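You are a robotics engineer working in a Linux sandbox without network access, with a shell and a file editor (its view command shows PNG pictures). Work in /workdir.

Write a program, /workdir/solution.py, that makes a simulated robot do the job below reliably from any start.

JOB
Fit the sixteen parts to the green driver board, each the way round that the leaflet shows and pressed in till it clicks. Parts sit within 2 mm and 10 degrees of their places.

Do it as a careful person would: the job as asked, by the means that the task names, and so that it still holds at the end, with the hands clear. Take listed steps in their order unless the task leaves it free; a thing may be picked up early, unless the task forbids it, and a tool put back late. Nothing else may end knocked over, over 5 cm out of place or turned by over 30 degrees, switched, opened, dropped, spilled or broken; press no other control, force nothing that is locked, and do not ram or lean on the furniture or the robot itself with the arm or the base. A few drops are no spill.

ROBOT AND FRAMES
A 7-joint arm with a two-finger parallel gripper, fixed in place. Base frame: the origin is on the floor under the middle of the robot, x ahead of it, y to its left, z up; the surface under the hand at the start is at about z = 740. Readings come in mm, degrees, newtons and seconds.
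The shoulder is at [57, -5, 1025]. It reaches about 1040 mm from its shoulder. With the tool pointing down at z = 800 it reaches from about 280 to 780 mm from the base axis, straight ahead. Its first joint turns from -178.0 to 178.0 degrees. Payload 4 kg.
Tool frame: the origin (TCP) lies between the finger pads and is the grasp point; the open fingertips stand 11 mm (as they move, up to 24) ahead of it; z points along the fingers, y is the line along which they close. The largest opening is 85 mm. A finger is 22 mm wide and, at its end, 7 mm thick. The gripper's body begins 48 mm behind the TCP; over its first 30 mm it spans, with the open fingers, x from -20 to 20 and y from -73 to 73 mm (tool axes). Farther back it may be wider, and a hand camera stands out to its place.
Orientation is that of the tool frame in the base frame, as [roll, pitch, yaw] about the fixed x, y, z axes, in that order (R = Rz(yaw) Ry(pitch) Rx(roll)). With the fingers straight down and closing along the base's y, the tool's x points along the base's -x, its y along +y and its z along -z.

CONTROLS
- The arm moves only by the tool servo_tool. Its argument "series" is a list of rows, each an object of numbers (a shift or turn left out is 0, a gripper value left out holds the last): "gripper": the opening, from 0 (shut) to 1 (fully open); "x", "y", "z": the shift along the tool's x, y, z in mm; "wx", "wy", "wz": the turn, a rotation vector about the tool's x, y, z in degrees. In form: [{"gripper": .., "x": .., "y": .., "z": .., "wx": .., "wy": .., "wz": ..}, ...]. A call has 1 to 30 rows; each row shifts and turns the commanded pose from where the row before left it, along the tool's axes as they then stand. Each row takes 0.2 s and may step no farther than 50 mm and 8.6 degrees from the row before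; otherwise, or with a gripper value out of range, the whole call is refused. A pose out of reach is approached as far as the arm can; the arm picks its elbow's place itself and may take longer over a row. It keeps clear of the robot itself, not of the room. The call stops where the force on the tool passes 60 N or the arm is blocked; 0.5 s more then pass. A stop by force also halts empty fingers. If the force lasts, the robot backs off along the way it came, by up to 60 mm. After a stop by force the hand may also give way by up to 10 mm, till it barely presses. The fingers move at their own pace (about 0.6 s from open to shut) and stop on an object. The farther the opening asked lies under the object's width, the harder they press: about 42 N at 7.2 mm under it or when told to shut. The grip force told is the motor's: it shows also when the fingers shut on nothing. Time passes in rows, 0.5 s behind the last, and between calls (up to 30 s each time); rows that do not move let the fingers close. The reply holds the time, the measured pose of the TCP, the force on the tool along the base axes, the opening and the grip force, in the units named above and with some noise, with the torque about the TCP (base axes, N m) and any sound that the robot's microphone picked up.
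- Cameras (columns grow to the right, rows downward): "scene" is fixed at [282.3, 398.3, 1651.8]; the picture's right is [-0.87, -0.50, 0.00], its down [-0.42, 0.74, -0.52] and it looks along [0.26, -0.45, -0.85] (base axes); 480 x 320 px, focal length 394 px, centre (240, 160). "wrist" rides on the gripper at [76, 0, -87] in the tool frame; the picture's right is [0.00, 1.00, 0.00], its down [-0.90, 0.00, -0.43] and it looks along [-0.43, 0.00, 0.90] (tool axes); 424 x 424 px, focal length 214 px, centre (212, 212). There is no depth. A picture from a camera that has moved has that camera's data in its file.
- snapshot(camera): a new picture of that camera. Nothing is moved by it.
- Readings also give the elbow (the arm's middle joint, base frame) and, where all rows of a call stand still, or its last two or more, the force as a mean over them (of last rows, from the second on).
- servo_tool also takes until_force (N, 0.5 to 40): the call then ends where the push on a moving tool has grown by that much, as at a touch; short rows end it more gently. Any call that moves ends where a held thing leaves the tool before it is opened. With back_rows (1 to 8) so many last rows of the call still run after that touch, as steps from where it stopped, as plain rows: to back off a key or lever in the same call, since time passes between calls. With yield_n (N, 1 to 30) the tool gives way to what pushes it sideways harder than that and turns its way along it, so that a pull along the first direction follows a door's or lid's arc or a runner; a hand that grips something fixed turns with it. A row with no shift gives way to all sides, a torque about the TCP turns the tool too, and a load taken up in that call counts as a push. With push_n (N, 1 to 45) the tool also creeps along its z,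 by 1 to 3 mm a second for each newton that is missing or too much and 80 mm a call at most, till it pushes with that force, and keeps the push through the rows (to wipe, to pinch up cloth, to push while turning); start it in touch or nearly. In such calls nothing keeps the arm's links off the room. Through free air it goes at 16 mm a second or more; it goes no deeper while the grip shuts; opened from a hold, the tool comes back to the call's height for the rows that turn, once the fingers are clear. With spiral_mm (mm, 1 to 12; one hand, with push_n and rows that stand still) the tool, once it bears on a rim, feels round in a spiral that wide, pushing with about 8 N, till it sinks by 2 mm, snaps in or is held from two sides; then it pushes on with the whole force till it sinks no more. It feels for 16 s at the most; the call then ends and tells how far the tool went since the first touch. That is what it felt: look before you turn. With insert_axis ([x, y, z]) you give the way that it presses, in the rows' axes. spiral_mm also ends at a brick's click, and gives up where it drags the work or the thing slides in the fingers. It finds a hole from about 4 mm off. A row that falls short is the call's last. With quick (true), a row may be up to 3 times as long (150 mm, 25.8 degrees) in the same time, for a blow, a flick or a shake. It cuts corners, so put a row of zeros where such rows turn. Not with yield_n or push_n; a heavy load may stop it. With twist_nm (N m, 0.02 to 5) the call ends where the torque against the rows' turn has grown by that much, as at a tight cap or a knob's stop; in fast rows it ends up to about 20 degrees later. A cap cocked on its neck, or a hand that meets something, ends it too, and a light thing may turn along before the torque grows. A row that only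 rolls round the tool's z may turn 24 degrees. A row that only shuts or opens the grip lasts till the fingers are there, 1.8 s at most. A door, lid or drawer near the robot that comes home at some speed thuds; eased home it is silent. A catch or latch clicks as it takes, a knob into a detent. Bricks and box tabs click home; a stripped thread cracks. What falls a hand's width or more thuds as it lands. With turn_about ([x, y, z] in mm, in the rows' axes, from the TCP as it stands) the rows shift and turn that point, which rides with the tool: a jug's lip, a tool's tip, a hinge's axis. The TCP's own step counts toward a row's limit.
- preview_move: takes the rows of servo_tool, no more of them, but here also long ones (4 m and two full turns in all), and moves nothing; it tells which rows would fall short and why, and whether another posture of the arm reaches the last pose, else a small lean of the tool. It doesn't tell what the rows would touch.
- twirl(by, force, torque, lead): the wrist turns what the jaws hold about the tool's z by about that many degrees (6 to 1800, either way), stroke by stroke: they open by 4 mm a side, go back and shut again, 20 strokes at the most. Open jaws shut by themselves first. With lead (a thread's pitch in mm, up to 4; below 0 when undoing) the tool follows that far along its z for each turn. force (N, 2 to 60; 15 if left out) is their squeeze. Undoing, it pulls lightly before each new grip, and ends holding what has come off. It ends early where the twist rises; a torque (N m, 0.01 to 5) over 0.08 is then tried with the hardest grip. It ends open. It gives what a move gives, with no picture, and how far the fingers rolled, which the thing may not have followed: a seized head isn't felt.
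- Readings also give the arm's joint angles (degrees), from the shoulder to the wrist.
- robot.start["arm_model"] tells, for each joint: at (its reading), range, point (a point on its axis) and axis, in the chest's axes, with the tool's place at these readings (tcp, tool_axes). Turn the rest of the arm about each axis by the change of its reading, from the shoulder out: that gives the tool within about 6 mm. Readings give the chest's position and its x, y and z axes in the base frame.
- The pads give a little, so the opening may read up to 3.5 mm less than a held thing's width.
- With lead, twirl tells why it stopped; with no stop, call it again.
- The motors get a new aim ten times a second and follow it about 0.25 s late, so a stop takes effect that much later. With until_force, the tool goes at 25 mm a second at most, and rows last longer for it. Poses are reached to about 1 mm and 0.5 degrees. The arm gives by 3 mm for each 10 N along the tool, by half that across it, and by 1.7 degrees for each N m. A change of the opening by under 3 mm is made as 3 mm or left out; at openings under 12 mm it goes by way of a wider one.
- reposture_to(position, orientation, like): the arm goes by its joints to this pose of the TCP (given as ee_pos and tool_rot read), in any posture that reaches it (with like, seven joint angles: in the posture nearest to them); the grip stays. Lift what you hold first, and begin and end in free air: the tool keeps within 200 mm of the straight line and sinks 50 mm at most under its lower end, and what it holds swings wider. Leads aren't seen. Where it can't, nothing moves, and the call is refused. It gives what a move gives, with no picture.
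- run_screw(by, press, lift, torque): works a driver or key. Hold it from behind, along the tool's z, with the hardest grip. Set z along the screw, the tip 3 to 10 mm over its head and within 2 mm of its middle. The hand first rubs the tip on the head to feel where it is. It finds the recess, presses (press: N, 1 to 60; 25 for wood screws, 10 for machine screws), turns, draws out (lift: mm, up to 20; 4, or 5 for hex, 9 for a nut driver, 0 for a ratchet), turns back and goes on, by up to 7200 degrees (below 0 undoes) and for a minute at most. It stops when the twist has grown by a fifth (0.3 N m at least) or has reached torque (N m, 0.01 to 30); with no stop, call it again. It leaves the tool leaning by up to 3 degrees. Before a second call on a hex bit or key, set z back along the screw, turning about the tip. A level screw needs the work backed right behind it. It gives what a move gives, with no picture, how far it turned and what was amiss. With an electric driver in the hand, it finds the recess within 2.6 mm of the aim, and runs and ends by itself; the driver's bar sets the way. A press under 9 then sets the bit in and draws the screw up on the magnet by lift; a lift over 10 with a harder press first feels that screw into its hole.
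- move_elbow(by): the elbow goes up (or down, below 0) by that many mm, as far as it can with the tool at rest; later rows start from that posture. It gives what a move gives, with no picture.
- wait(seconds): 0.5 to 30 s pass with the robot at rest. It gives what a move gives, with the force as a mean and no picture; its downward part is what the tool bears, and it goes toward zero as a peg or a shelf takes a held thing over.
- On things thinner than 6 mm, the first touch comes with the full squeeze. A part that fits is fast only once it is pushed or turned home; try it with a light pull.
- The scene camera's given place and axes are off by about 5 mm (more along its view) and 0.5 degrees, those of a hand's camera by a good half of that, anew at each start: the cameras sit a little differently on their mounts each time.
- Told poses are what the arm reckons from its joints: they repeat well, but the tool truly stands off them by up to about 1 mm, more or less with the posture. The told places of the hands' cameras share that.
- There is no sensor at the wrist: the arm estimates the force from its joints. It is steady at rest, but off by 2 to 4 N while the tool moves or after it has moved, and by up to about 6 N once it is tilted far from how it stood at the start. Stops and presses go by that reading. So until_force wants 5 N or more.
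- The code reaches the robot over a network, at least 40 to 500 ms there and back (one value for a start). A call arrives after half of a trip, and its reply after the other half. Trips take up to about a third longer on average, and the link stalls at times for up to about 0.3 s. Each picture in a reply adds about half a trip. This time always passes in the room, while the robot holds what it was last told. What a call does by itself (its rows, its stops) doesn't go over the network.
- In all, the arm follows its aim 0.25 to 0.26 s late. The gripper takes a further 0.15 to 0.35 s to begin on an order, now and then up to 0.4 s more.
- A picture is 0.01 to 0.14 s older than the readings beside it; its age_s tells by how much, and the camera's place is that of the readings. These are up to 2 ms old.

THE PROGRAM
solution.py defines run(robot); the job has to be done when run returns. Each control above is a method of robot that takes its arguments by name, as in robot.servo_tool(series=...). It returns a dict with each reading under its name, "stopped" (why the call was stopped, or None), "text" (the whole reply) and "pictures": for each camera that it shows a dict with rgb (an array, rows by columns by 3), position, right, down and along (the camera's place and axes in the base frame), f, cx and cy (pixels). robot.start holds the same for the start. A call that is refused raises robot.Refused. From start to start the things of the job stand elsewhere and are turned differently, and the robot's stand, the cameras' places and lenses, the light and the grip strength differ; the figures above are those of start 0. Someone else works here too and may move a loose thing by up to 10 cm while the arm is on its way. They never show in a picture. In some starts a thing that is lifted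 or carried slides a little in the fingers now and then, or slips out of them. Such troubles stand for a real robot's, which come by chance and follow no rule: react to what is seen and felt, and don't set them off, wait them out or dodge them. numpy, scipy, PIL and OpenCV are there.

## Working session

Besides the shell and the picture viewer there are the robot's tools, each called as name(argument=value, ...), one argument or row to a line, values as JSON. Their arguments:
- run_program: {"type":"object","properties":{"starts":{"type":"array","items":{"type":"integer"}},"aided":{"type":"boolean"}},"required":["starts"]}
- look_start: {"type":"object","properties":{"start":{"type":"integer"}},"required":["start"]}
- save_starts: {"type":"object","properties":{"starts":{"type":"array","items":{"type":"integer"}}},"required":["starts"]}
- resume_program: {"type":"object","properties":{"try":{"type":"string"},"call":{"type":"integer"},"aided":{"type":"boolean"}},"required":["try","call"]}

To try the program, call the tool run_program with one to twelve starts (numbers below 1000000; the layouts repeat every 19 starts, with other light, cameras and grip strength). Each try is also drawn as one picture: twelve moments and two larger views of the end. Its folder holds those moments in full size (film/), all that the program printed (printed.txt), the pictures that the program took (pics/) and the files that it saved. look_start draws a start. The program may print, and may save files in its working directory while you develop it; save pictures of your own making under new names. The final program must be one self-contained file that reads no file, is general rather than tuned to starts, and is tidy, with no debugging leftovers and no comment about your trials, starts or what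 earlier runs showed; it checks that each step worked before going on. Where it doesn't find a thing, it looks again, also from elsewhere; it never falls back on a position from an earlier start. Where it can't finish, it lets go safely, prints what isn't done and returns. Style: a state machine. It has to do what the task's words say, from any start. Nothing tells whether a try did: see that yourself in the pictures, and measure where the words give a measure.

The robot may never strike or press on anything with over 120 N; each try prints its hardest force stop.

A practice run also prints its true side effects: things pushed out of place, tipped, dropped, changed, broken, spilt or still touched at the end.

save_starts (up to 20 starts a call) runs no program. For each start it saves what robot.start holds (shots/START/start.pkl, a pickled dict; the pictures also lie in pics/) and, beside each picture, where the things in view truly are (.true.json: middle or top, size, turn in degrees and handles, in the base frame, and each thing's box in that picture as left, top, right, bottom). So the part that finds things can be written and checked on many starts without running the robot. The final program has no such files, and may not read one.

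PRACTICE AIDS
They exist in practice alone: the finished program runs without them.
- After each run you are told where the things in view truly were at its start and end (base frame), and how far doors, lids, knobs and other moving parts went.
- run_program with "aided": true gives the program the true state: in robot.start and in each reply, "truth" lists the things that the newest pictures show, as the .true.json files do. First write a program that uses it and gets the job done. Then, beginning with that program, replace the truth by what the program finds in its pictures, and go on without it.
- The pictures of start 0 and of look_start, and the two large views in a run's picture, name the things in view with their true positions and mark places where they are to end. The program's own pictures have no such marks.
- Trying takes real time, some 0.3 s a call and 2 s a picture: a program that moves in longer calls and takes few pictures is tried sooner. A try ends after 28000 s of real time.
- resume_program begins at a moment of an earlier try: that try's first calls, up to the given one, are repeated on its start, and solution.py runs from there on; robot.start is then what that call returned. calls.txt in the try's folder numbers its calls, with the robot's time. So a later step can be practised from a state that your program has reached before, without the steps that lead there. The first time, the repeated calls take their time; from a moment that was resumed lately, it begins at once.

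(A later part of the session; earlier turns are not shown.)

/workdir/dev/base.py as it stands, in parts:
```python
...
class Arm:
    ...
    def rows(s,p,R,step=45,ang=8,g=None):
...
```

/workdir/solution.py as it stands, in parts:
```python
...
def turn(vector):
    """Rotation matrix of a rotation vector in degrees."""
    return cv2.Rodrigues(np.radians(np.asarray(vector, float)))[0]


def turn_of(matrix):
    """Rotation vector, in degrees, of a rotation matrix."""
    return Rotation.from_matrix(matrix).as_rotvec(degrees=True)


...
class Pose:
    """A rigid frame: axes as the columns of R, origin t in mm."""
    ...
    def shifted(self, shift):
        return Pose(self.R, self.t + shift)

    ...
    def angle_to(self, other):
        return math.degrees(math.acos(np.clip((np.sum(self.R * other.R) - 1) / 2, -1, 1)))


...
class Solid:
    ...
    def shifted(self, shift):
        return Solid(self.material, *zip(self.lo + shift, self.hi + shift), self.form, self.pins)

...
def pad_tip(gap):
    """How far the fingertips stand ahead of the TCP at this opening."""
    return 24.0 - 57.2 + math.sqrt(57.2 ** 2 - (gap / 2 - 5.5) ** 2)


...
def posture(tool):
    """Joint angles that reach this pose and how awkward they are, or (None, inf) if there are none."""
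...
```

```bash
cd /workdir && cat dev/base.py dump.py; ls pics start0/pics runs/008_start19 | head -80; python3 dump.py | head -150
```

```text
import numpy as np, math, pickle
from scipy.spatial.transform import Rotation as Rot
def rpy(r): return Rot.from_euler('xyz', r, degrees=True).as_matrix()
def rv(v): return Rot.from_rotvec(v, degrees=True).as_matrix()
def down(yaw, pitch=0.0):
    return rv([0,0,yaw]) @ np.diag([-1.,1,-1]) @ rv([0,pitch,0])
CAM=np.array([76.,0,-87])
class Arm:
    def __init__(s, robot):
        s.r=robot; s.last=robot.start; s.log=[]
    @property
    def p(s): return np.array(s.last['ee_pos'],float)
    @property
    def R(s): return rpy(s.last['tool_rot'])
    def rows(s,p,R,step=45,ang=8,g=None):
        p0,R0=s.p,s.R
        w=Rot.from_matrix(R0.T@R).as_rotvec(degrees=True)
        n=max(1,int(math.ceil(max(np.linalg.norm(p-p0)/step,np.linalg.norm(w)/ang))))
        out=[];Rk=R0
        for k in range(n):
            d=Rk.T@((p-p0)/n)
            row=dict(x=d[0],y=d[1],z=d[2],wx=w[0]/n,wy=w[1]/n,wz=w[2]/n)
            if g is not None: row['gripper']=g
            out.append({a:float(b) for a,b in row.items()}); Rk=Rk@rv(w/n)
        return out
    def go(s,p,R=None,step=45,g=None,**kw):
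        p=np.array(p,float); R=s.R if R is None else R
        rows=s.rows(p,R,step,g=g)
        while rows:
            s.last=s.r.servo_tool(series=rows[:30],**kw); rows=rows[30:]
            if s.last['stopped']: print('STOP',s.last['stopped']); break
        return s.last
    def snap(s,tag='',cam='wrist'):
        o=s.r.snapshot(camera=cam)
        pic=o['pictures'][cam]
        s.log.append(dict(tag=tag,pic=pic,ee=s.last['ee_pos'],rot=s.last['tool_rot'],truth=o.get('truth'),gap=s.last['finger_gap']))
        return o
    def save(s):
        pickle.dump(s.log,open('log.pkl','wb'))
def turn_to(a,p,R):
    """go, unwinding the wrist when needed"""
    w=Rot.from_matrix(a.R.T@R).as_rotvec(degrees=True)
    j7=a.last['joint angles'][6]
    daz=math.degrees(math.atan2(p[1],p[0])-math.atan2(a.p[1],a.p[0]))
    lim=a.last.get("joints allow a turn about the tool's z of",[360,-360])
    if w[2]+daz>lim[0]-10 or w[2]+daz<lim[1]+10:
        s=-np.sign(w[2]+daz)
        rest=360-abs(w[2]) if np.sign(w[2])!=s else 0
        n=int(rest*0.6//20)
        if n: a.last=a.r.servo_tool(series=[{'wz':s*20.}]*n)
    return a.go(p,R)
import json,pickle
for s in range(19):
    st=pickle.load(open(f'shots/{s}/start.pkl','rb'))
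    d=json.load(open(f'shots/{s}/pics/000_scene.true.json'))
    print('== start',s,st['ee_pos'],st['pictures']['scene']['position'],st['pictures']['scene']['f'],st['pictures']['wrist']['f'], st['chest position'], len(d['things']))
    for x in sorted(d['things'],key=lambda x:x['name']):
        print('  ',x['name'][:12].ljust(12),[int(v) for v in x['centre']],[int(v) for v in x['size']],int(x['yaw']),x['tilt'],[int(v) for v in x['foot_top_z']],'' if 'box' in x else 'NOBOX', {k:v for k,v in x.items() if k not in('name','centre','size','yaw','tilt','foot_top_z','box')} or '')
pics:
a.png
b.png
c.png
d.png
m0.png
m1.png
p0.png
p1.png
p2.png

runs/008_start19:
calls.txt
film
film.png
log.pkl
pics
printed.txt
solution.py

start0/pics:
000_scene.json
000_scene.png
000_wrist.json
000_wrist.png
== start 0 [373.5, -267.7, 1005.4] [ 282.3  398.3 1651.8] 393.6 214.4 [0.2, -0.1, 1024.9] 16
   capacitor    [550, -338, 757] [16, 16, 30] 56 90 [747, 767]  
   controller m [762, -160, 756] [46, 19, 14] -137 0 [749, 763]  
   driver board [514, -128, 761] [250, 160, 24] 59 0 [749, 773]  
   motor driver [742, 79, 759] [16, 21, 21] 28 0 [749, 770]  
   motor driver [623, 54, 759] [16, 21, 21] 152 0 [749, 770]  
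   motor driver [590, 224, 765] [16, 21, 21] -25 0 [755, 776]  
   motor driver [474, 161, 750] [16, 21, 21] 163 0 [740, 761]  
   power module [694, -102, 759] [43, 21, 20] -63 0 [749, 769]  
   pulse timer  [693, 250, 760] [36, 17, 10] -136 0 [755, 765]  
   red fuse     [672, -397, 747] [19, 5, 19] 96 87 [739, 755] NOBOX 
   relay        [798, -55, 765] [29, 13, 32] -114 0 [749, 781]  
   relay        [794, -369, 765] [29, 13, 32] 150 0 [749, 781]  
   terminal plu [532, 130, 757] [16, 13, 20] 172 90 [749, 765]  
   terminal plu [610, 298, 759] [16, 13, 20] 2 0 [749, 769]  
   terminal plu [610, 331, 750] [16, 13, 20] -118 0 [740, 760]  
   terminal plu [534, 215, 759] [16, 13, 20] 146 0 [749, 769]  
== start 1 [279.1, 361.8, 1067.8] [ 375.7   61.4 1761.6] 432.9 214.4 [-0.1, 0.0, 1024.7] 16
   capacitor    [683, -79, 763] [16, 16, 30] 26 90 [755, 771]  
   controller m [756, 77, 756] [46, 19, 14] 86 0 [749, 763]  
   driver board [586, 146, 761] [250, 160, 24] 100 0 [749, 773]  
   motor driver [802, 225, 759] [16, 21, 21] -34 0 [749, 770]  
   motor driver [686, 510, 759] [16, 21, 21] -18 0 [749, 770]  
   motor driver [553, 460, 765] [16, 21, 21] -90 0 [755, 776]  
   motor driver [626, 526, 750] [16, 21, 21] -106 0 [740, 761]  
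   power module [714, -23, 765] [43, 21, 20] 88 0 [755, 775]  
   pulse timer  [798, 392, 754] [36, 17, 10] 56 0 [749, 759]  
   red fuse     [565, -172, 751] [19, 5, 19] 139 87 [748, 754]  
   relay        [748, 149, 765] [29, 13, 32] 105 0 [749, 781]  
   relay        [530, -143, 765] [29, 13, 32] 129 0 [749, 781]  
   terminal plu [572, 328, 765] [16, 13, 20] 38 0 [755, 775]  
   terminal plu [627, 363, 765] [16, 13, 20] -122 0 [755, 775]  
   terminal plu [520, 489, 759] [16, 13, 20] -103 0 [749, 769]  
   terminal plu [514, 419, 759] [16, 13, 20] 117 0 [749, 769]  
== start 2 [456.9, 46.3, 1064.3] [ 456.   -22.4 1764.8] 370.5 214.4 [0.1, -0.0, 1024.9] 16
   capacitor    [494, -315, 749] [16, 16, 30] -105 94 [740, 758]  
   controller m [717, 103, 756] [46, 19, 14] -38 0 [749, 763]  
   driver board [504, -23, 760] [250, 160, 24] 117 4 [739, 781]  
   motor driver [785, 104, 759] [16, 21, 21] -51 0 [749, 770]  
   motor driver [782, 250, 759] [16, 21, 21] -174 0 [749, 770]  
   motor driver [621, 265, 765] [16, 21, 21] -74 0 [755, 776]  
   motor driver [517, 206, 759] [16, 21, 21] -123 0 [749, 770] NOBOX 
   power module [679, -36, 759] [43, 21, 20] 145 0 [749, 769]  
   pulse timer  [676, 277, 760] [36, 17, 10] 147 0 [755, 765]  
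   red fuse     [568, -331, 754] [19, 5, 19] 50 71 [747, 761]  
   relay        [715, 50, 765] [29, 13, 32] -103 0 [749, 781]  
   relay        [730, -256, 771] [29, 13, 32] -76 0 [755, 787]  
   terminal plu [799, 209, 759] [16, 13, 20] 130 0 [749, 769]  
   terminal plu [582, 273, 765] [16, 13, 20] 33 0 [755, 775]  
   terminal plu [604, 345, 746] [16, 13, 20] 7 90 [740, 753]  
   terminal plu [518, 248, 757] [16, 13, 20] 28 90 [749, 765]  
== start 3 [472.5, -268.5, 1010.3] [  23.8  554.8 1445.2] 426.5 214.4 [0.1, 0.0, 1024.8] 16
   capacitor    [623, -94, 763] [16, 16, 30] -178 90 [753, 772]  
   controller m [767, 169, 756] [46, 19, 14] -102 0 [749, 763]  
   driver board [642, 37, 761] [250, 160, 24] 178 0 [749, 773]  
   motor driver [693, 166, 759] [16, 21, 21] 30 0 [749, 770]  
   motor driver [634, 413, 759] [16, 21, 21] 157 0 [749, 770]  
   motor driver [494, 325, 750] [16, 21, 21] -169 0 [740, 761]  
   motor driver [572, 332, 765] [16, 21, 21] -165 0 [755, 776]  
   power module [769, -152, 764] [43, 21, 20] -71 22 [748, 781]  
   pulse timer  [851, 312, 745] [36, 17, 10] 81 180 [740, 750]  
   red fuse     [685, -277, 751] [19, 5, 19] -172 87 [748, 754] NOBOX 
   relay        [721, -102, 771] [29, 13, 32] 49 0 [755, 787]  
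   relay        [751, -327, 746] [29, 13, 32] -87 90 [740, 753]  
   terminal plu [531, 160, 759] [16, 13, 20] 72 0 [749, 769]  
   terminal plu [516, 283, 759] [16, 13, 20] 43 0 [749, 769]  
   terminal plu [611, 355, 765] [16, 13, 20] -173 0 [755, 775]  
   terminal plu [574, 408, 757] [16, 13, 20] 68 90 [749, 765]  
== start 4 [333.1, 316.7, 1010.9] [ 311.9  205.7 1708. ] 420.0 214.4 [0.2, -0.0, 1024.7] 16
   capacitor    [712, -307, 763] [16, 16, 30] -96 90 [755, 771]  
   controller m [776, 132, 759] [46, 19, 14] -130 23 [748, 769]  
   driver board [539, -31, 759] [250, 160, 24] 9 1 [745, 773]  
   motor driver [767, 11, 759] [16, 21, 21] 7 0 [749, 770]  
   motor driver [556, 114, 762] [16, 21, 21] 0 21 [749, 776]  
   motor driver [572, 329, 750] [16, 21, 21] -59 0 [740, 761]  
   motor driver [473, 157, 750] [16, 21, 21] -74 0 [740, 761]  
   power module [785, -82, 759] [43, 21, 20] 15 0 [749, 769]  
   pulse timer  [781, 272, 754] [36, 17, 10] -72 0 [749, 759]  
   red fuse     [602, -223, 757] [19, 5, 19] -5 87 [754, 760]  
   relay        [742, -161, 765] [29, 13, 32] 37 0 [749, 781]  
   relay        [528, -309, 765] [29, 13, 32] 50 0 [749, 781]  
   terminal plu [717, 226, 765] [16, 13, 20] -134 0 [755, 775]  
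   terminal plu [480, 233, 750] [16, 13, 20] 42 0 [740, 760]  
   terminal plu [608, 362, 750] [16, 13, 20] -170 0 [740, 760]  
   terminal plu [525, 274, 755] [16, 13, 20] -96 90 [749, 762]  
== start 5 [404.5, 291.0, 1070.0] [ 302.6 -492.3 1599. ] 403.1 214.4 [0.1, -0.2, 1024.7] 16
   capacitor    [773, -214, 760] [16, 16, 30] 81 58 [745, 776]  
   controller m [666, 207, 762] [46, 19, 14] 2 0 [755, 769]  
   driver board [494, -11, 758] [250, 160, 24] -159 3 [739, 777]  
   motor driver [650, 165, 759] [16, 21, 21] 76 0 [749, 770]  
   motor driver [639, 399, 747] [16, 21, 21] -34 107 [737, 758]  
   motor driver [524, 197, 759] [16, 21, 21] 143 0 [749, 770]  
   motor driver [566, 332, 765] [16, 21, 21] -140 0 [755, 776]  
   power module [764, -93, 759] [43, 21, 20] 44 0 [749, 769]  
   pulse timer  [762, 300, 760] [36, 17, 10] -41 0 [755, 765]  
   red fuse     [617, -230, 757] [19, 5, 19] -157 87 [754, 760]  
   relay        [694, -85, 765] [29, 13, 32] 147 0 [749, 781]  
   relay        [651, -303, 771] [29, 13, 32] -80 0 [755, 787]  
   terminal plu [589, 180, 765] [16, 13, 20] 51 0 [755, 775]  
   terminal plu [589, 211, 765] [16, 13, 20] 92 0 [755, 775]  
   terminal plu [474, 190, 750] [16, 13, 20] -67 0 [740, 760]  
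   terminal plu [530, 295, 759] [16, 13, 20] 89 0 [749, 769]  
== start 6 [483.2, 248.2, 1043.3] [ 437.7  -21.7 1836.2] 380.0 214.4 [-0.0, -0.2, 1024.7] 16
   capacitor    [617, -91, 757] [16, 16, 30] 85 90 [749, 765]  
   controller m [771, 145, 756] [46, 19, 14] 154 0 [749, 763]  
   driver board [566, 57, 760] [250, 160, 24] 20 1 [746, 774]  
   motor driver [842, 204, 747] [16, 21, 21] -165 132 [733, 762]  
   motor driver [790, 250, 759] [16, 21, 21] -80 0 [749, 770]  
   motor driver [510, 200, 759] [16, 21, 21] 86 0 [749, 770]  
   motor driver [532, 313, 762] [16, 21, 21] 102 21 [749, 776]  
   power module [756, 33, 759] [43, 21, 20] 34 0 [749, 769]  
   pulse timer  [664, 399, 745] [36, 17, 10] 131 180 [740, 750]  
   red fuse     [514, -147, 751] [19, 5, 19] 26 87 [748, 754]  
   relay        [676, -128, 765] [29, 13, 32] -58 0 [749, 781]  
   relay        [528, -226, 765] [29, 13, 32] -124 0 [749, 781]  
   terminal plu [661, 258, 765] [16, 13, 20] 86 0 [755, 775]  
   terminal plu [631, 277, 765] [16, 13, 20] 154 0 [755, 775]  
   terminal plu [579, 351, 759] [16, 13, 20] 76 0 [749, 769]  
   terminal plu [521, 258, 759] [16, 13, 20] -163 0 [749, 769] NOBOX 
== start 7 [444.4, 114.5, 1035.9] [ 342.2   21.4 1787.1] 429.5 214.4 [0.2, 0.2, 1025.1] 16
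   capacitor    [729, -276, 757] [16, 16, 30] 180 90 [746, 768]  
   controller m [663, 280, 762] [46, 19, 14] -65 0 [755, 769]  
   driver board [590, 88, 761] [250, 160, 24] 24 0 [749, 773]  
   motor driver [782, 207, 759] [16, 21, 21] -126 0 [749, 770]  
   motor driver [715, 398, 763] [16, 21, 21] -172 24 [749, 777]  
   motor driver [487, 364, 747] [16, 21, 21] -120 107 [737, 758]  
   motor driver [620, 408, 759] [16, 21, 21] -53 0 [749, 770]  
   power module [743, -79, 759] [43, 21, 20] 3 0 [749, 769]  
   pulse timer  [658, 429, 750] [36, 17, 10] -86 17 [740, 760]  
   red fuse     [521, -126, 751] [19, 5, 19] -90 87 [748, 754]  
   relay        [761, 1, 765] [29, 13, 32] -69 0 [749, 781]  
   relay        [646, -230, 771] [29, 13, 32] 7 0 [755, 787]  
   terminal plu [783, 337, 755] [16, 13, 20] 95 90 [749, 762]  
   terminal plu [570, 328, 765] [16, 13, 20] -123 0 [755, 775] NOBOX 
   terminal plu [473, 300, 750] [16, 13, 20] -107 0 [740, 760] NOBOX 
   terminal plu [524, 379, 759] [16, 13, 20] -173 0 [749, 769]  
== start 8 [461.4, 287.1, 1058.1] [ 309.7  -31.8 1768. ] 430.7 214.4 [0.1, 0.1, 1024.7] 16
   capacitor    [480, -268, 748] [16, 16, 30] 176 90 [738, 757]  
   controller m [757, 51, 756] [46, 19, 14] -165 0 [749, 763]  
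   driver board [597, -60, 760] [250, 160, 24] 180 1 [747, 773]  
   motor driver [831, 92, 747] [16, 21, 21] 179 107 [737, 758]  
   motor driver [797, 308, 759] [16, 21, 21] -72 0 [749, 770]  
   motor driver [590, 198, 765] [16, 21, 21] -68 0 [755, 776]  
   motor driver [531, 287, 759] [16, 21, 21] -106 0 [749, 770]  
   power module [767, -61, 759] [43, 21, 20] -139 0 [749, 769]  
   pulse timer  [640, 63, 754] [36, 17, 10] 172 0 [749, 759]  
   red fuse     [568, -174, 751] [19, 5, 19] -115 87 [748, 754]  
   relay        [756, -162, 771] [29, 13, 32] -1 0 [755, 787]  
   relay        [629, -354, 746] [29, 13, 32] 11 90 [740, 753]  
   terminal plu [565, 163, 759] [16, 13, 20] 143 0 [749, 769]  
```

run_program(
  starts=[30,31,32,33,34,35,36,37],
  aided=true,
)

```text
start 30: the program ran to its end; ended at 486 s after 226 calls; force stops 0; side effects: none; picture: runs/009_start30/film.png
truly, at the start (base frame, mm): driver board middle [590.0, 86.0, 761.0], turned -90.0 degrees; controller module middle [773.0, 16.0, 756.0], turned 93.0 degrees; pulse timer chip middle [696.0, 295.0, 760.0], turned 168.0 degrees; power module middle [770.0, -80.0, 759.0], turned 9.0 degrees; capacitor middle [828.0, -281.0, 748.0], turned 177.0 degrees; motor driver middle [735.0, 12.0, 759.0], turned -17.0 degrees; terminal plug middle [640.0, 234.0, 765.0], turned -115.0 degrees; motor driver middle [792.0, 378.0, 759.0], turned -149.0 degrees; terminal plug middle [593.0, 407.0, 755.0], turned 0.0 degrees; motor driver middle [527.0, 258.0, 759.0], turned -144.0 degrees; terminal plug middle [614.0, 456.0, 750.0], turned 133.0 degrees; motor driver middle [440.0, 320.0, 747.0], turned 118.0 degrees; terminal plug middle [615.0, 316.0, 765.0], turned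 180.0 degrees; relay middle [705.0, 60.0, 765.0], turned -125.0 degrees; red fuse middle [703.0, -256.0, 758.0], turned 0.0 degrees; relay middle [529.0, -119.0, 765.0], turned -90.0 degrees
truly, at the end (base frame, mm): driver board middle [590.0, 86.0, 761.0], turned -90.0 degrees; controller module middle [773.0, 16.0, 756.0], turned 93.0 degrees; pulse timer chip middle [696.0, 295.0, 760.0], turned 168.0 degrees; power module middle [770.0, -80.0, 759.0], turned 9.0 degrees; capacitor middle [828.0, -281.0, 748.0], turned 177.0 degrees; motor driver middle [735.0, 12.0, 759.0], turned -17.0 degrees; terminal plug middle [640.0, 234.0, 765.0], turned -115.0 degrees; motor driver middle [792.0, 378.0, 759.0], turned -149.0 degrees; terminal plug middle [593.0, 407.0, 755.0], turned 0.0 degrees; motor driver middle [527.0, 258.0, 759.0], turned -144.0 degrees; terminal plug middle [561.0, 514.0, 750.0], turned 134.0 degrees; motor driver middle [440.0, 320.0, 747.0], turned 118.0 degrees; terminal plug middle [615.0, 316.0, 765.0], turned 180.0 degrees; relay middle [705.0, 60.0, 765.0], turned -125.0 degrees; red fuse middle [703.0, -256.0, 758.0], turned 0.0 degrees; relay middle [529.0, -119.0, 765.0], turned -90.0 degrees
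yellow (np.float32(1.395098), array([ 676.71970024, -179.37117973,  753.        ]))

start 31: the program ran to its end; ended at 465 s after 226 calls; force stops 0; side effects: none; picture: runs/009_start31/film.png
truly, at the start (base frame, mm): driver board middle [523.0, -54.0, 761.0], turned 68.0 degrees; controller module middle [779.0, 160.0, 759.0], turned 47.0 degrees; pulse timer chip middle [813.0, 307.0, 751.0], turned -170.0 degrees; power module middle [766.0, -127.0, 759.0], turned -150.0 degrees; capacitor middle [541.0, -332.0, 757.0], turned -113.0 degrees; motor driver middle [747.0, 3.0, 759.0], turned -174.0 degrees; terminal plug middle [798.0, 258.0, 759.0], turned 101.0 degrees; motor driver middle [719.0, 208.0, 765.0], turned 108.0 degrees; terminal plug middle [619.0, 222.0, 765.0], turned -28.0 degrees; motor driver middle [584.0, 264.0, 765.0], turned 43.0 degrees; terminal plug middle [480.0, 166.0, 750.0], turned 9.0 degrees; motor driver middle [512.0, 276.0, 759.0], turned -49.0 degrees; terminal plug middle [587.0, 155.0, 765.0], turned 18.0 degrees; relay middle [710.0, -169.0, 765.0], turned 61.0 degrees; red fuse middle [538.0, -263.0, 751.0], turned -11.0 degrees; relay middle [603.0, -244.0, 771.0], turned 65.0 degrees
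truly, at the end (base frame, mm): driver board middle [523.0, -54.0, 761.0], turned 68.0 degrees; controller module middle [779.0, 160.0, 759.0], turned 47.0 degrees; pulse timer chip middle [813.0, 307.0, 751.0], turned -170.0 degrees; power module middle [766.0, -127.0, 759.0], turned -150.0 degrees; capacitor middle [541.0, -332.0, 757.0], turned -113.0 degrees; motor driver middle [747.0, 3.0, 759.0], turned -174.0 degrees; terminal plug middle [798.0, 258.0, 759.0], turned 101.0 degrees; motor driver middle [584.0, 264.0, 765.0], turned 43.0 degrees; motor driver middle [512.0, 276.0, 759.0], turned -49.0 degrees; relay middle [710.0, -169.0, 765.0], turned 61.0 degrees; red fuse middle [538.0, -263.0, 751.0], turned -11.0 degrees; relay middle [603.0, -244.0, 771.0], turned 65.0 degrees; yellow fuse middle [793.0, -362.0, 751.0], turned 175.0 degrees; leaflet middle [946.0, 24.0, 873.0], turned -88.0 degrees; driver project board middle [655.0, -35.0, 751.0], turned -90.0 degrees
yellow (np.float32(1.4910648), array([ 796.72298173, -360.07124778,  753.        ]))

start 32: the program ran to its end; ended at 454 s after 226 calls; force stops 0; side effects: none; picture: runs/009_start32/film.png
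truly, at the start (base frame, mm): driver board middle [579.0, -82.0, 760.0], turned -16.0 degrees; controller module middle [771.0, 114.0, 756.0], turned 62.0 degrees; pulse timer chip middle [668.0, 308.0, 756.0], turned -62.0 degrees; power module middle [762.0, -30.0, 759.0], turned 33.0 degrees; capacitor middle [643.0, -405.0, 755.0], turned 157.0 degrees; motor driver middle [707.0, 109.0, 759.0], turned -51.0 degrees; terminal plug middle [746.0, 282.0, 765.0], turned -115.0 degrees; motor driver middle [526.0, 52.0, 759.0], turned 178.0 degrees; terminal plug middle [606.0, 334.0, 750.0], turned 88.0 degrees; motor driver middle [510.0, 287.0, 759.0], turned -77.0 degrees; terminal plug middle [602.0, 312.0, 755.0], turned 172.0 degrees; motor driver middle [551.0, 351.0, 747.0], turned 56.0 degrees; terminal plug middle [581.0, 225.0, 765.0], turned -19.0 degrees; relay middle [794.0, -255.0, 765.0], turned -54.0 degrees; red fuse middle [598.0, -384.0, 751.0], turned 113.0 degrees; relay middle [708.0, -303.0, 771.0], turned 112.0 degrees
truly, at the end (base frame, mm): driver board middle [579.0, -82.0, 760.0], turned -16.0 degrees; controller module middle [771.0, 114.0, 756.0], turned 62.0 degrees; pulse timer chip middle [668.0, 308.0, 756.0], turned -62.0 degrees; power module middle [762.0, -30.0, 759.0], turned 33.0 degrees; capacitor middle [643.0, -405.0, 755.0], turned 157.0 degrees; motor driver middle [707.0, 109.0, 759.0], turned -51.0 degrees; terminal plug middle [746.0, 282.0, 765.0], turned -115.0 degrees; motor driver middle [526.0, 52.0, 759.0], turned 178.0 degrees; terminal plug middle [606.0, 334.0, 750.0], turned 88.0 degrees; motor driver middle [510.0, 287.0, 759.0], turned -77.0 degrees; terminal plug middle [602.0, 312.0, 755.0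], turned 172.0 degrees; motor driver middle [551.0, 351.0, 747.0], turned 56.0 degrees; terminal plug middle [581.0, 225.0, 765.0], turned -19.0 degrees; relay middle [794.0, -255.0, 765.0], turned -54.0 degrees; red fuse middle [598.0, -384.0, 751.0], turned 113.0 degrees; relay middle [708.0, -303.0, 771.0], turned 112.0 degrees
yellow (np.float32(1.4505526), array([ 534.12248636, -266.2337647 ,  753.        ]))

start 33: the program ran to its end; ended at 454 s after 224 calls; force stops 0; side effects: none; picture: runs/009_start33/film.png
truly, at the start (base frame, mm): driver board middle [579.0, 99.0, 759.0], turned -169.0 degrees; controller module middle [781.0, 151.0, 756.0], turned -169.0 degrees; pulse timer chip middle [814.0, 430.0, 760.0], turned -47.0 degrees; power module middle [770.0, 29.0, 759.0], turned 4.0 degrees; capacitor middle [787.0, -199.0, 763.0], turned 75.0 degrees; motor driver middle [690.0, 258.0, 756.0], turned -116.0 degrees; terminal plug middle [660.0, 283.0, 765.0], turned -167.0 degrees; motor driver middle [728.0, 494.0, 747.0], turned -109.0 degrees; terminal plug middle [573.0, 420.0, 759.0], turned -128.0 degrees; motor driver middle [540.0, 301.0, 750.0], turned 171.0 degrees; terminal plug middle [657.0, 316.0, 765.0], turned 97.0 degrees; motor driver middle [594.0, 292.0, 765.0], turned -122.0 degrees; terminal plug middle [612.0, 338.0, 765.0], turned -15.0 degrees; relay middle [824.0, 102.0, 765.0], turned 84.0 degrees; red fuse middle [707.0, -166.0, 757.0], turned -89.0 degrees; relay middle [666.0, -52.0, 771.0], turned 105.0 degrees
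truly, at the end (base frame, mm): driver board middle [579.0, 99.0, 759.0], turned -169.0 degrees; controller module middle [781.0, 151.0, 756.0], turned -169.0 degrees; pulse timer chip middle [814.0, 430.0, 760.0], turned -47.0 degrees; power module middle [770.0, 29.0, 759.0], turned 4.0 degrees; capacitor middle [787.0, -199.0, 763.0], turned 75.0 degrees; motor driver middle [690.0, 258.0, 756.0], turned -116.0 degrees; terminal plug middle [660.0, 283.0, 765.0], turned -167.0 degrees; motor driver middle [728.0, 494.0, 747.0], turned -109.0 degrees; terminal plug middle [573.0, 420.0, 759.0], turned -128.0 degrees; motor driver middle [540.0, 301.0, 750.0], turned 171.0 degrees; terminal plug middle [657.0, 316.0, 765.0], turned 97.0 degrees; motor driver middle [594.0, 292.0, 765.0], turned -122.0 degrees; terminal plug middle [612.0, 338.0, 765.0], turned -15.0 degrees; relay middle [824.0, 102.0, 765.0], turned 84.0 degrees; red fuse middle [707.0, -166.0, 757.0], turned -89.0 degrees; relay middle [666.0, -52.0, 771.0], turned 105.0 degrees
yellow (np.float32(1.4198115), array([ 639.24458514, -139.5112707 ,  753.        ]))

start 34: the program ran to its end; ended at 432 s after 216 calls; force stops 0; side effects: none; picture: runs/009_start34/film.png
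truly, at the start (base frame, mm): driver board middle [585.0, -22.0, 759.0], turned -178.0 degrees; controller module middle [737.0, 122.0, 761.0], turned 157.0 degrees; pulse timer chip middle [831.0, 295.0, 757.0], turned -170.0 degrees; power module middle [779.0, -9.0, 759.0], turned -3.0 degrees; capacitor middle [707.0, -265.0, 763.0], turned 40.0 degrees; motor driver middle [761.0, 60.0, 759.0], turned -139.0 degrees; terminal plug middle [710.0, 273.0, 765.0], turned -156.0 degrees; motor driver middle [912.0, 223.0, 747.0], turned -97.0 degrees; terminal plug middle [631.0, 343.0, 750.0], turned -90.0 degrees; motor driver middle [673.0, 316.0, 759.0], turned -174.0 degrees; terminal plug middle [678.0, 166.0, 765.0], turned 16.0 degrees; motor driver middle [614.0, 280.0, 765.0], turned 110.0 degrees; terminal plug middle [539.0, 214.0, 750.0], turned 80.0 degrees; relay middle [792.0, -126.0, 765.0], turned 63.0 degrees; red fuse middle [690.0, -354.0, 757.0], turned 169.0 degrees; relay middle [617.0, -134.0, 765.0], turned -39.0 degrees
truly, at the end (base frame, mm): driver board middle [585.0, -22.0, 759.0], turned -178.0 degrees; controller module middle [737.0, 122.0, 761.0], turned 157.0 degrees; pulse timer chip middle [831.0, 295.0, 757.0], turned -170.0 degrees; power module middle [779.0, -9.0, 759.0], turned -3.0 degrees; capacitor middle [707.0, -265.0, 763.0], turned 40.0 degrees; motor driver middle [761.0, 60.0, 759.0], turned -139.0 degrees; terminal plug middle [710.0, 273.0, 765.0], turned -156.0 degrees; motor driver middle [912.0, 223.0, 747.0], turned -97.0 degrees; terminal plug middle [631.0, 343.0, 750.0], turned -90.0 degrees; motor driver middle [673.0, 316.0, 759.0], turned -174.0 degrees; terminal plug middle [678.0, 166.0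, 765.0], turned 16.0 degrees; motor driver middle [614.0, 280.0, 765.0], turned 110.0 degrees; terminal plug middle [539.0, 214.0, 750.0], turned 80.0 degrees; relay middle [792.0, -126.0, 765.0], turned 63.0 degrees; red fuse middle [690.0, -354.0, 757.0], turned 169.0 degrees; relay middle [617.0, -134.0, 765.0], turned -39.0 degrees
yellow (np.float32(1.4318161), array([ 572.46095098, -356.05866669,  753.        ]))

start 35: the program ran to its end; ended at 478 s after 226 calls; force stops 0; side effects: none; picture: runs/009_start35/film.png
truly, at the start (base frame, mm): driver board middle [525.0, 12.0, 759.0], turned 150.0 degrees; controller module middle [711.0, 122.0, 756.0], turned 29.0 degrees; pulse timer chip middle [708.0, 269.0, 760.0], turned 11.0 degrees; power module middle [769.0, -129.0, 762.0], turned 28.0 degrees; capacitor middle [627.0, -164.0, 763.0], turned -155.0 degrees; motor driver middle [793.0, -82.0, 759.0], turned -104.0 degrees; terminal plug middle [647.0, 236.0, 765.0], turned -73.0 degrees; motor driver middle [640.0, 333.0, 765.0], turned 38.0 degrees; terminal plug middle [624.0, 383.0, 750.0], turned -57.0 degrees; motor driver middle [474.0, 288.0, 747.0], turned -173.0 degrees; terminal plug middle [601.0, 406.0, 746.0], turned 152.0 degrees; motor driver middle [531.0, 316.0, 759.0], turned -145.0 degrees; terminal plug middle [554.0, 214.0, 765.0], turned 121.0 degrees; relay middle [722.0, -71.0, 765.0], turned 43.0 degrees; red fuse middle [614.0, -318.0, 754.0], turned -122.0 degrees; relay middle [547.0, -279.0, 765.0], turned 66.0 degrees
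truly, at the end (base frame, mm): driver board middle [525.0, 12.0, 759.0], turned 150.0 degrees; controller module middle [711.0, 122.0, 756.0], turned 29.0 degrees; pulse timer chip middle [708.0, 269.0, 760.0], turned 11.0 degrees; power module middle [769.0, -129.0, 762.0], turned 28.0 degrees; capacitor middle [627.0, -164.0, 763.0], turned -155.0 degrees; motor driver middle [793.0, -82.0, 759.0], turned -104.0 degrees; terminal plug middle [647.0, 236.0, 765.0], turned -73.0 degrees; motor driver middle [640.0, 333.0, 765.0], turned 38.0 degrees; terminal plug middle [624.0, 383.0, 750.0], turned -57.0 degrees; motor driver middle [474.0, 288.0, 747.0], turned -173.0 degrees; terminal plug middle [601.0, 406.0, 746.0], turned 152.0 degrees; motor driver middle [531.0, 316.0, 759.0], turned -145.0 degrees; terminal plug middle [554.0, 214.0, 765.0], turned 121.0 degrees; relay middle [722.0, -71.0, 765.0], turned 43.0 degrees; red fuse middle [614.0, -318.0, 754.0], turned -122.0 degrees; relay middle [547.0, -279.0, 765.0], turned 66.0 degrees
yellow (np.float32(1.4060537), array([ 529.64651257, -230.0339283 ,  753.        ]))

start 36: the program ran to its end; ended at 522 s after 226 calls; force stops 0; side effects: none; picture: runs/009_start36/film.png
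truly, at the start (base frame, mm): driver board middle [566.0, 36.0, 759.0], turned 0.0 degrees; controller module middle [820.0, 218.0, 756.0], turned 11.0 degrees; pulse timer chip middle [820.0, 374.0, 760.0], turned -149.0 degrees; power module middle [741.0, 224.0, 759.0], turned 110.0 degrees; capacitor middle [573.0, -230.0, 757.0], turned 94.0 degrees; motor driver middle [798.0, 114.0, 759.0], turned 18.0 degrees; terminal plug middle [644.0, 235.0, 759.0], turned 110.0 degrees; motor driver middle [583.0, 223.0, 759.0], turned 169.0 degrees; terminal plug middle [594.0, 417.0, 765.0], turned 15.0 degrees; motor driver middle [632.0, 390.0, 765.0], turned 15.0 degrees; terminal plug middle [664.0, 395.0, 765.0], turned -22.0 degrees; motor driver middle [528.0, 379.0, 750.0], turned 62.0 degrees; terminal plug middle [599.0, 337.0, 765.0], turned -98.0 degrees; relay middle [822.0, -25.0, 765.0], turned -102.0 degrees; red fuse middle [664.0, -199.0, 757.0], turned -59.0 degrees; relay middle [644.0, 157.0, 765.0], turned -97.0 degrees
truly, at the end (base frame, mm): driver board middle [566.0, 36.0, 759.0], turned 0.0 degrees; controller module middle [820.0, 218.0, 756.0], turned 11.0 degrees; pulse timer chip middle [820.0, 374.0, 760.0], turned -149.0 degrees; power module middle [741.0, 224.0, 759.0], turned 110.0 degrees; capacitor middle [573.0, -230.0, 757.0], turned 94.0 degrees; motor driver middle [798.0, 114.0, 759.0], turned 18.0 degrees; terminal plug middle [644.0, 235.0, 759.0], turned 110.0 degrees; motor driver middle [583.0, 223.0, 759.0], turned 169.0 degrees; terminal plug middle [594.0, 417.0, 765.0], turned 15.0 degrees; motor driver middle [632.0, 390.0, 765.0], turned 15.0 degrees; terminal plug middle [664.0, 395.0, 765.0], turned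 -22.0 degrees; motor driver middle [528.0, 379.0, 750.0], turned 62.0 degrees; terminal plug middle [599.0, 337.0, 765.0], turned -98.0 degrees; relay middle [822.0, -25.0, 765.0], turned -102.0 degrees; red fuse middle [664.0, -199.0, 757.0], turned -59.0 degrees; relay middle [644.0, 157.0, 765.0], turned -97.0 degrees
yellow (np.float32(1.4492828), array([ 682.97271793, -117.69843174,  753.        ]))

start 37: the program ran to its end; ended at 449 s after 224 calls; force stops 0; side effects: none; picture: runs/009_start37/film.png
truly, at the start (base frame, mm): driver board middle [505.0, 141.0, 759.0], turned -176.0 degrees; controller module middle [753.0, 216.0, 756.0], turned 164.0 degrees; pulse timer chip middle [521.0, 321.0, 754.0], turned 10.0 degrees; power module middle [782.0, -12.0, 762.0], turned -47.0 degrees; capacitor middle [789.0, -117.0, 757.0], turned -144.0 degrees; motor driver middle [697.0, 101.0, 759.0], turned -49.0 degrees; terminal plug middle [577.0, 259.0, 759.0], turned -17.0 degrees; motor driver middle [786.0, 499.0, 759.0], turned -22.0 degrees; terminal plug middle [581.0, 474.0, 765.0], turned -111.0 degrees; motor driver middle [609.0, 419.0, 765.0], turned 47.0 degrees; terminal plug middle [609.0, 533.0, 750.0], turned -46.0 degrees; motor driver middle [515.0, 367.0, 759.0], turned 40.0 degrees; terminal plug middle [507.0, 435.0, 759.0], turned -140.0 degrees; relay middle [713.0, 279.0, 765.0], turned -60.0 degrees; red fuse middle [644.0, -41.0, 757.0], turned 99.0 degrees; relay middle [726.0, -67.0, 771.0], turned 72.0 degrees
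truly, at the end (base frame, mm): driver board middle [505.0, 141.0, 759.0], turned -176.0 degrees; controller module middle [753.0, 216.0, 756.0], turned 164.0 degrees; pulse timer chip middle [521.0, 321.0, 754.0], turned 10.0 degrees; power module middle [782.0, -12.0, 762.0], turned -47.0 degrees; capacitor middle [789.0, -117.0, 757.0], turned -144.0 degrees; motor driver middle [697.0, 101.0, 759.0], turned -49.0 degrees; terminal plug middle [577.0, 259.0, 759.0], turned -17.0 degrees; motor driver middle [786.0, 499.0, 759.0], turned -22.0 degrees; terminal plug middle [581.0, 474.0, 765.0], turned -111.0 degrees; motor driver middle [609.0, 419.0, 765.0], turned 47.0 degrees; terminal plug middle [609.0, 533.0, 750.0], turned -46.0 degrees; motor driver middle [515.0, 367.0, 759.0], turned 40.0 degrees; terminal plug middle [507.0, 435.0, 759.0], turned -140.0 degrees; relay middle [713.0, 279.0, 765.0], turned -60.0 degrees; red fuse middle [644.0, -41.0, 757.0], turned 99.0 degrees; relay middle [726.0, -67.0, 771.0], turned 72.0 degrees
yellow (np.float32(1.4876667), array([ 795.25878701, -168.34303365,  753.        ]))
```

View /workdir/start0/pics/000_scene.png

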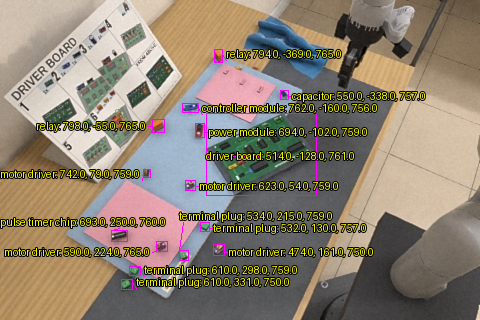

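```bash
cd /workdir && cp solution.py dev/solution_collect.py && cat > dev/xa.py <<'EOF'
LOG=open('x.txt','w')
def say(*a): print(*a,file=LOG,flush=True)
np.set_printoptions(precision=1,suppress=True,linewidth=170)
def gval(gap): return float(np.interp(gap,[0,5.9,10.1,16.8,26.1,37.8,50.7,67.9,84.6],[0,.06,.12,.2,.3,.45,.6,.8,1]))
class A:
    def __init__(s,r): s.r=r;s.last=r.start;s.log=[];s.aim=s.meas()
    def meas(s): return Pose(Rotation.from_euler('xyz',s.last['tool_rot'],degrees=True).as_matrix(),s.last['ee_pos'])
    def rep(s,tag):
        l=s.last;m=s.meas();extra={k:v for k,v in l.items() if k not in('t','ee_pos','tool_rot','force','moment','finger_gap','grasp_force','joint angles','elbow','chest position','chest axes','stopped','text','pictures','truth',"joints allow a turn about the tool's z of",'arm_model')}
        say(' ',tag,'t%.1f'%l['t'],m.t,'off',m.t-s.aim.t,round(m.angle_to(s.aim),1),'F',np.array(l['force']),'M',np.array(l['moment'])*100,'gap',l['finger_gap'],l['grasp_force'],l['stopped'] or '',extra or '')
    def repost(s,p):
        j,c=posture(p)
        try: s.last=s.r.reposture_to(position=p.t.tolist(),orientation=Rotation.from_matrix(p.R).as_euler('xyz',degrees=True).tolist(),like=j.tolist())
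        except s.r.Refused as e: say('REFUSED',e,p.t,j);return False
        s.aim=p;return True
    def line(s,p,step=45,still=0,grip=None,**kw):
        w=turn_of(s.aim.R.T@p.R);d=p.t-s.aim.t;n=max(1,int(math.ceil(max(np.linalg.norm(d)/step,np.linalg.norm(w)/8))));rows=[];R=s.aim.R
        for k in range(n):
            rows.append(dict(zip(('x','y','z','wx','wy','wz'),np.r_[R.T@d/n,w/n].tolist())));R=R@turn(w/n)
        if grip is not None: rows[0]['gripper']=gval(grip)
        s.last=s.r.servo_tool(series=rows+[{'x':0.}]*still,**kw);s.aim=p
    def sync(s): s.aim=s.meas()
    def grip(s,gap): s.last=s.r.servo_tool(series=[{'gripper':gval(gap)}])
    def hold(s,n=3,**kw): s.last=s.r.servo_tool(series=[{'x':0.}]*n,**kw)
    def snap(s,tag,cam='wrist'):
        o=s.r.snapshot(camera=cam);s.log.append(dict(tag=tag,pic={**o['pictures'][cam],'rgb':cv2.imencode('.png',o['pictures'][cam]['rgb'])[1]},gap=s.last['finger_gap'],truth=o.get('truth')));return o
    def save(s):
        import pickle;pickle.dump(dict(log=s.log,truth=s.r.start.get('truth')),open('log.pkl','wb'))
NAMES={'controller module':'ctrl','pulse timer chip':'chip','power module':'power','capacitor':'cap','motor driver':'drv','terminal plug':'plug','relay':'relay','red fuse':'fuse','yellow fuse':'fuseY'}
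SOCKS=dict(ctrl=[(-81,44)],chip=[(-25,44)],power=[(33,44)],cap=[(85,46)],fuse=[(67,14)],fuseY=[(95,14)],drv=[(x,-10) for x in(-89,-49,-9,31)],plug=[(x,-54) for x in(-89,-49,-9,31)],relay=[(81,-18),(81,-54)])
MID=dict(ctrl=(-1.1,0),plug=(0,-1.1))
def upright(t):
    k=NAMES[t['name']];R=turn(Z*t['yaw']);return Pose(R,np.r_[t['centre'][:2],t['foot_top_z'][0]]-R@np.r_[MID.get(k,(0,0)),0])
def brief(t): return (t['name'][:9],t['centre'],t['yaw'],t['tilt'],t['foot_top_z'])
EOF
cat > dev/x1.py <<'EOF'
def run(robot):
    a=A(robot);truth=robot.start['truth'];B=[t for t in truth if t['name']=='driver board'][0];BP=Pose(turn(Z*B['yaw']),np.r_[B['centre'][:2],773])
    socks={k:list(v) for k,v in SOCKS.items()}
    # axis the fingers close along, width, tip height, centre
    G=dict(ctrl=(Y,18.2,6.7,(0,0)),chip=(Y,14,6.7,(0,0)),power=(Y,20.4,6.7,(0,0)),drv=(X,15.4,6.7,(0,0)),plug=(X,15.6,8,(0,-1.1)),relay=(Y,12.8,14,(0,0)))
    for k in G:
      for t in [t for t in truth if NAMES.get(t['name'])==k and t['tilt']<3][:2]:
        P=upright(t);ax,w,h,c=G[k];S=BP@Pose(t=(*socks[k].pop(0),-6));say(k,brief(t),'->',S.t)
        opts=[Pose(np.c_[np.cross(s*ax,-Z),s*ax,-Z],(*c,h+pad_tip(w))) for s in(1,-1)]
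        g=min(opts,key=lambda g:posture(P@g)[1]+posture(S@g)[1])
        a.repost((P@g).shifted(Z*70));a.grip(w+14);a.line((P@g).shifted(Z*20));a.line(P@g,step=8,still=1);a.rep('down');a.grip(0);a.rep('shut')
        a.line((P@g).shifted(Z*70),step=20);a.rep('lift');a.snap('held '+k)
        a.repost((S@g).shifted(Z*70));a.line((S@g).shifted(Z*10),step=20,still=2);a.rep('above');a.snap('above '+k)
        for i in range(12):
            a.line(a.aim.shifted(Z*-1.5),still=2);a.rep('step')
            if a.last['force'][2]>28 or a.last['stopped']:break
        say(a.last['text'])
        o=a.snap('in '+k);say([brief(x) for x in o['truth'] if np.linalg.norm(np.array(x['centre'])-S.t)<25 or x['name']=='driver board'])
        a.line(a.aim.shifted(Z*3),still=1);a.rep('ease')
        a.grip(w+10);a.rep('open');a.line(a.aim.shifted(Z*70),step=20);o=a.snap('after '+k);say([brief(x) for x in o['truth'] if np.linalg.norm(np.array(x['centre'])-S.t)<25 or x['name']=='driver board'])
        a.save()
EOF
cat src/*.py dev/xa.py dev/x1.py > solution.py
```

```text
(no output)
```

run_program(
  starts=[0],
  aided=true,
)

```text
start 0: the program crashed; ended at 0 s after 0 calls; force stops 0; side effects: none; picture: runs/010_start0/film.png
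truly, at the start (base frame, mm): driver board middle [514.0, -128.0, 761.0], turned 59.0 degrees; controller module middle [762.0, -160.0, 756.0], turned -137.0 degrees; pulse timer chip middle [693.0, 250.0, 760.0], turned -136.0 degrees; power module middle [694.0, -102.0, 759.0], turned -63.0 degrees; capacitor middle [550.0, -338.0, 757.0], turned 56.0 degrees; motor driver middle [742.0, 79.0, 759.0], turned 28.0 degrees; terminal plug middle [532.0, 130.0, 757.0], turned 172.0 degrees; motor driver middle [623.0, 54.0, 759.0], turned 152.0 degrees; terminal plug middle [610.0, 298.0, 759.0], turned 2.0 degrees; motor driver middle [590.0, 224.0, 765.0], turned -25.0 degrees; terminal plug middle [610.0, 331.0, 750.0], turned -118.0 degrees; motor driver middle [474.0, 161.0, 750.0], turned 163.0 degrees; terminal plug middle [534.0, 215.0, 759.0], turned 146.0 degrees; relay middle [798.0, -55.0, 765.0], turned -114.0 degrees; red fuse middle [672.0, -397.0, 747.0], turned 96.0 degrees; relay middle [794.0, -369.0, 765.0], turned 150.0 degrees
truly, at the end (base frame, mm): driver board middle [514.0, -128.0, 761.0], turned 59.0 degrees; controller module middle [762.0, -160.0, 756.0], turned -137.0 degrees; pulse timer chip middle [693.0, 250.0, 760.0], turned -136.0 degrees; power module middle [694.0, -102.0, 759.0], turned -63.0 degrees; capacitor middle [550.0, -338.0, 757.0], turned 56.0 degrees; motor driver middle [742.0, 79.0, 759.0], turned 28.0 degrees; terminal plug middle [532.0, 130.0, 757.0], turned 172.0 degrees; motor driver middle [623.0, 54.0, 759.0], turned 152.0 degrees; terminal plug middle [610.0, 298.0, 759.0], turned 2.0 degrees; motor driver middle [590.0, 224.0, 765.0], turned -25.0 degrees; terminal plug middle [610.0, 331.0, 750.0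], turned -118.0 degrees; motor driver middle [474.0, 161.0, 750.0], turned 163.0 degrees; terminal plug middle [534.0, 215.0, 759.0], turned 146.0 degrees; relay middle [798.0, -55.0, 765.0], turned -114.0 degrees; red fuse middle [672.0, -397.0, 747.0], turned 96.0 degrees; relay middle [794.0, -369.0, 765.0], turned 150.0 degrees
Traceback (most recent call last):
  File "solution.py", line 426, in run
    a.repost((P@g).shifted(Z*70));a.grip(w+14);a.line((P@g).shifted(Z*20));a.line(P@g,step=8,still=1);a.rep('down');a.grip(0);a.rep('shut')
    ~~~~~~~~^^^^^^^^^^^^^^^^^^^^^
  File "solution.py", line 394, in repost
    try: s.last=s.r.reposture_to(position=p.t.tolist(),orientation=Rotation.from_matrix(p.R).as_euler('xyz',degrees=True).tolist(),like=j.tolist())
                                                                                                                                        ^^^^^^^^
AttributeError: 'NoneType' object has no attribute 'tolist'
```

```bash
cd /workdir && python3 - <<'EOF'
s=open('dev/x1.py').read()
s=s.replace("""opts=[Pose(np.c_[np.cross(s*ax,-Z),s*ax,-Z],(*c,h+pad_tip(w))) for s in(1,-1)]
        g=min(opts,key=lambda g:posture(P@g)[1]+posture(S@g)[1])""",
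"""opts=[(Pose(np.c_[np.cross(s*ax,-Z),s*ax,-Z]@turn(Y*l),(*c,h+11*abs(math.sin(math.radians(l)))))@Pose(t=(0,0,-pad_tip(w))),l) for s in(1,-1) for l in (0,8,-8,15,-15)]
        cost=lambda g:posture((P@g[0]).shifted(Z*60))[1]+posture((S@g[0]).shifted(Z*60))[1]+abs(g[1])
        g=min(opts,key=cost)
        if not np.isfinite(cost(g)):say('unreachable');continue
        say('lean',g[1]);g=g[0]""").replace('Z*70','Z*60')
open('dev/x1.py','w').write(s)
EOF
cat src/*.py dev/xa.py dev/x1.py > solution.py
```

```text
(no output)
```

run_program(
  starts=[0],
  aided=true,
)

```text
start 0: the program ran to its end; ended at 363 s after 189 calls; force stops 0; side effects: none; picture: runs/011_start0/film.png
truly, at the start (base frame, mm): driver board middle [514.0, -128.0, 761.0], turned 59.0 degrees; controller module middle [762.0, -160.0, 756.0], turned -137.0 degrees; pulse timer chip middle [693.0, 250.0, 760.0], turned -136.0 degrees; power module middle [694.0, -102.0, 759.0], turned -63.0 degrees; capacitor middle [550.0, -338.0, 757.0], turned 56.0 degrees; motor driver middle [742.0, 79.0, 759.0], turned 28.0 degrees; terminal plug middle [532.0, 130.0, 757.0], turned 172.0 degrees; motor driver middle [623.0, 54.0, 759.0], turned 152.0 degrees; terminal plug middle [610.0, 298.0, 759.0], turned 2.0 degrees; motor driver middle [590.0, 224.0, 765.0], turned -25.0 degrees; terminal plug middle [610.0, 331.0, 750.0], turned -118.0 degrees; motor driver middle [474.0, 161.0, 750.0], turned 163.0 degrees; terminal plug middle [534.0, 215.0, 759.0], turned 146.0 degrees; relay middle [798.0, -55.0, 765.0], turned -114.0 degrees; red fuse middle [672.0, -397.0, 747.0], turned 96.0 degrees; relay middle [794.0, -369.0, 765.0], turned 150.0 degrees
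truly, at the end (base frame, mm): driver board middle [515.0, -128.0, 761.0], turned 59.0 degrees; controller module middle [436.0, -176.0, 777.0], turned 59.0 degrees; pulse timer chip middle [519.0, -85.0, 774.0], turned -104.0 degrees; power module middle [493.0, -78.0, 781.0], turned 59.0 degrees; capacitor middle [550.0, -338.0, 757.0], turned 56.0 degrees; motor driver middle [478.0, -210.0, 778.0], turned 59.0 degrees; terminal plug middle [532.0, 130.0, 757.0], turned 172.0 degrees; motor driver middle [638.0, -120.0, 756.0], turned 59.0 degrees; terminal plug middle [516.0, -233.0, 776.0], turned 59.0 degrees; motor driver middle [591.0, 224.0, 765.0], turned -25.0 degrees; terminal plug middle [537.0, -199.0, 776.0], turned 59.0 degrees; motor driver middle [474.0, 161.0, 750.0], turned 163.0 degrees; terminal plug middle [534.0, 215.0, 759.0], turned 146.0 degrees; relay middle [798.0, -55.0, 765.0], turned -114.0 degrees; relay middle [794.0, -369.0, 765.0], turned 150.0 degrees; driver project board middle [661.0, -39.0, 751.0], turned -91.0 degrees
```

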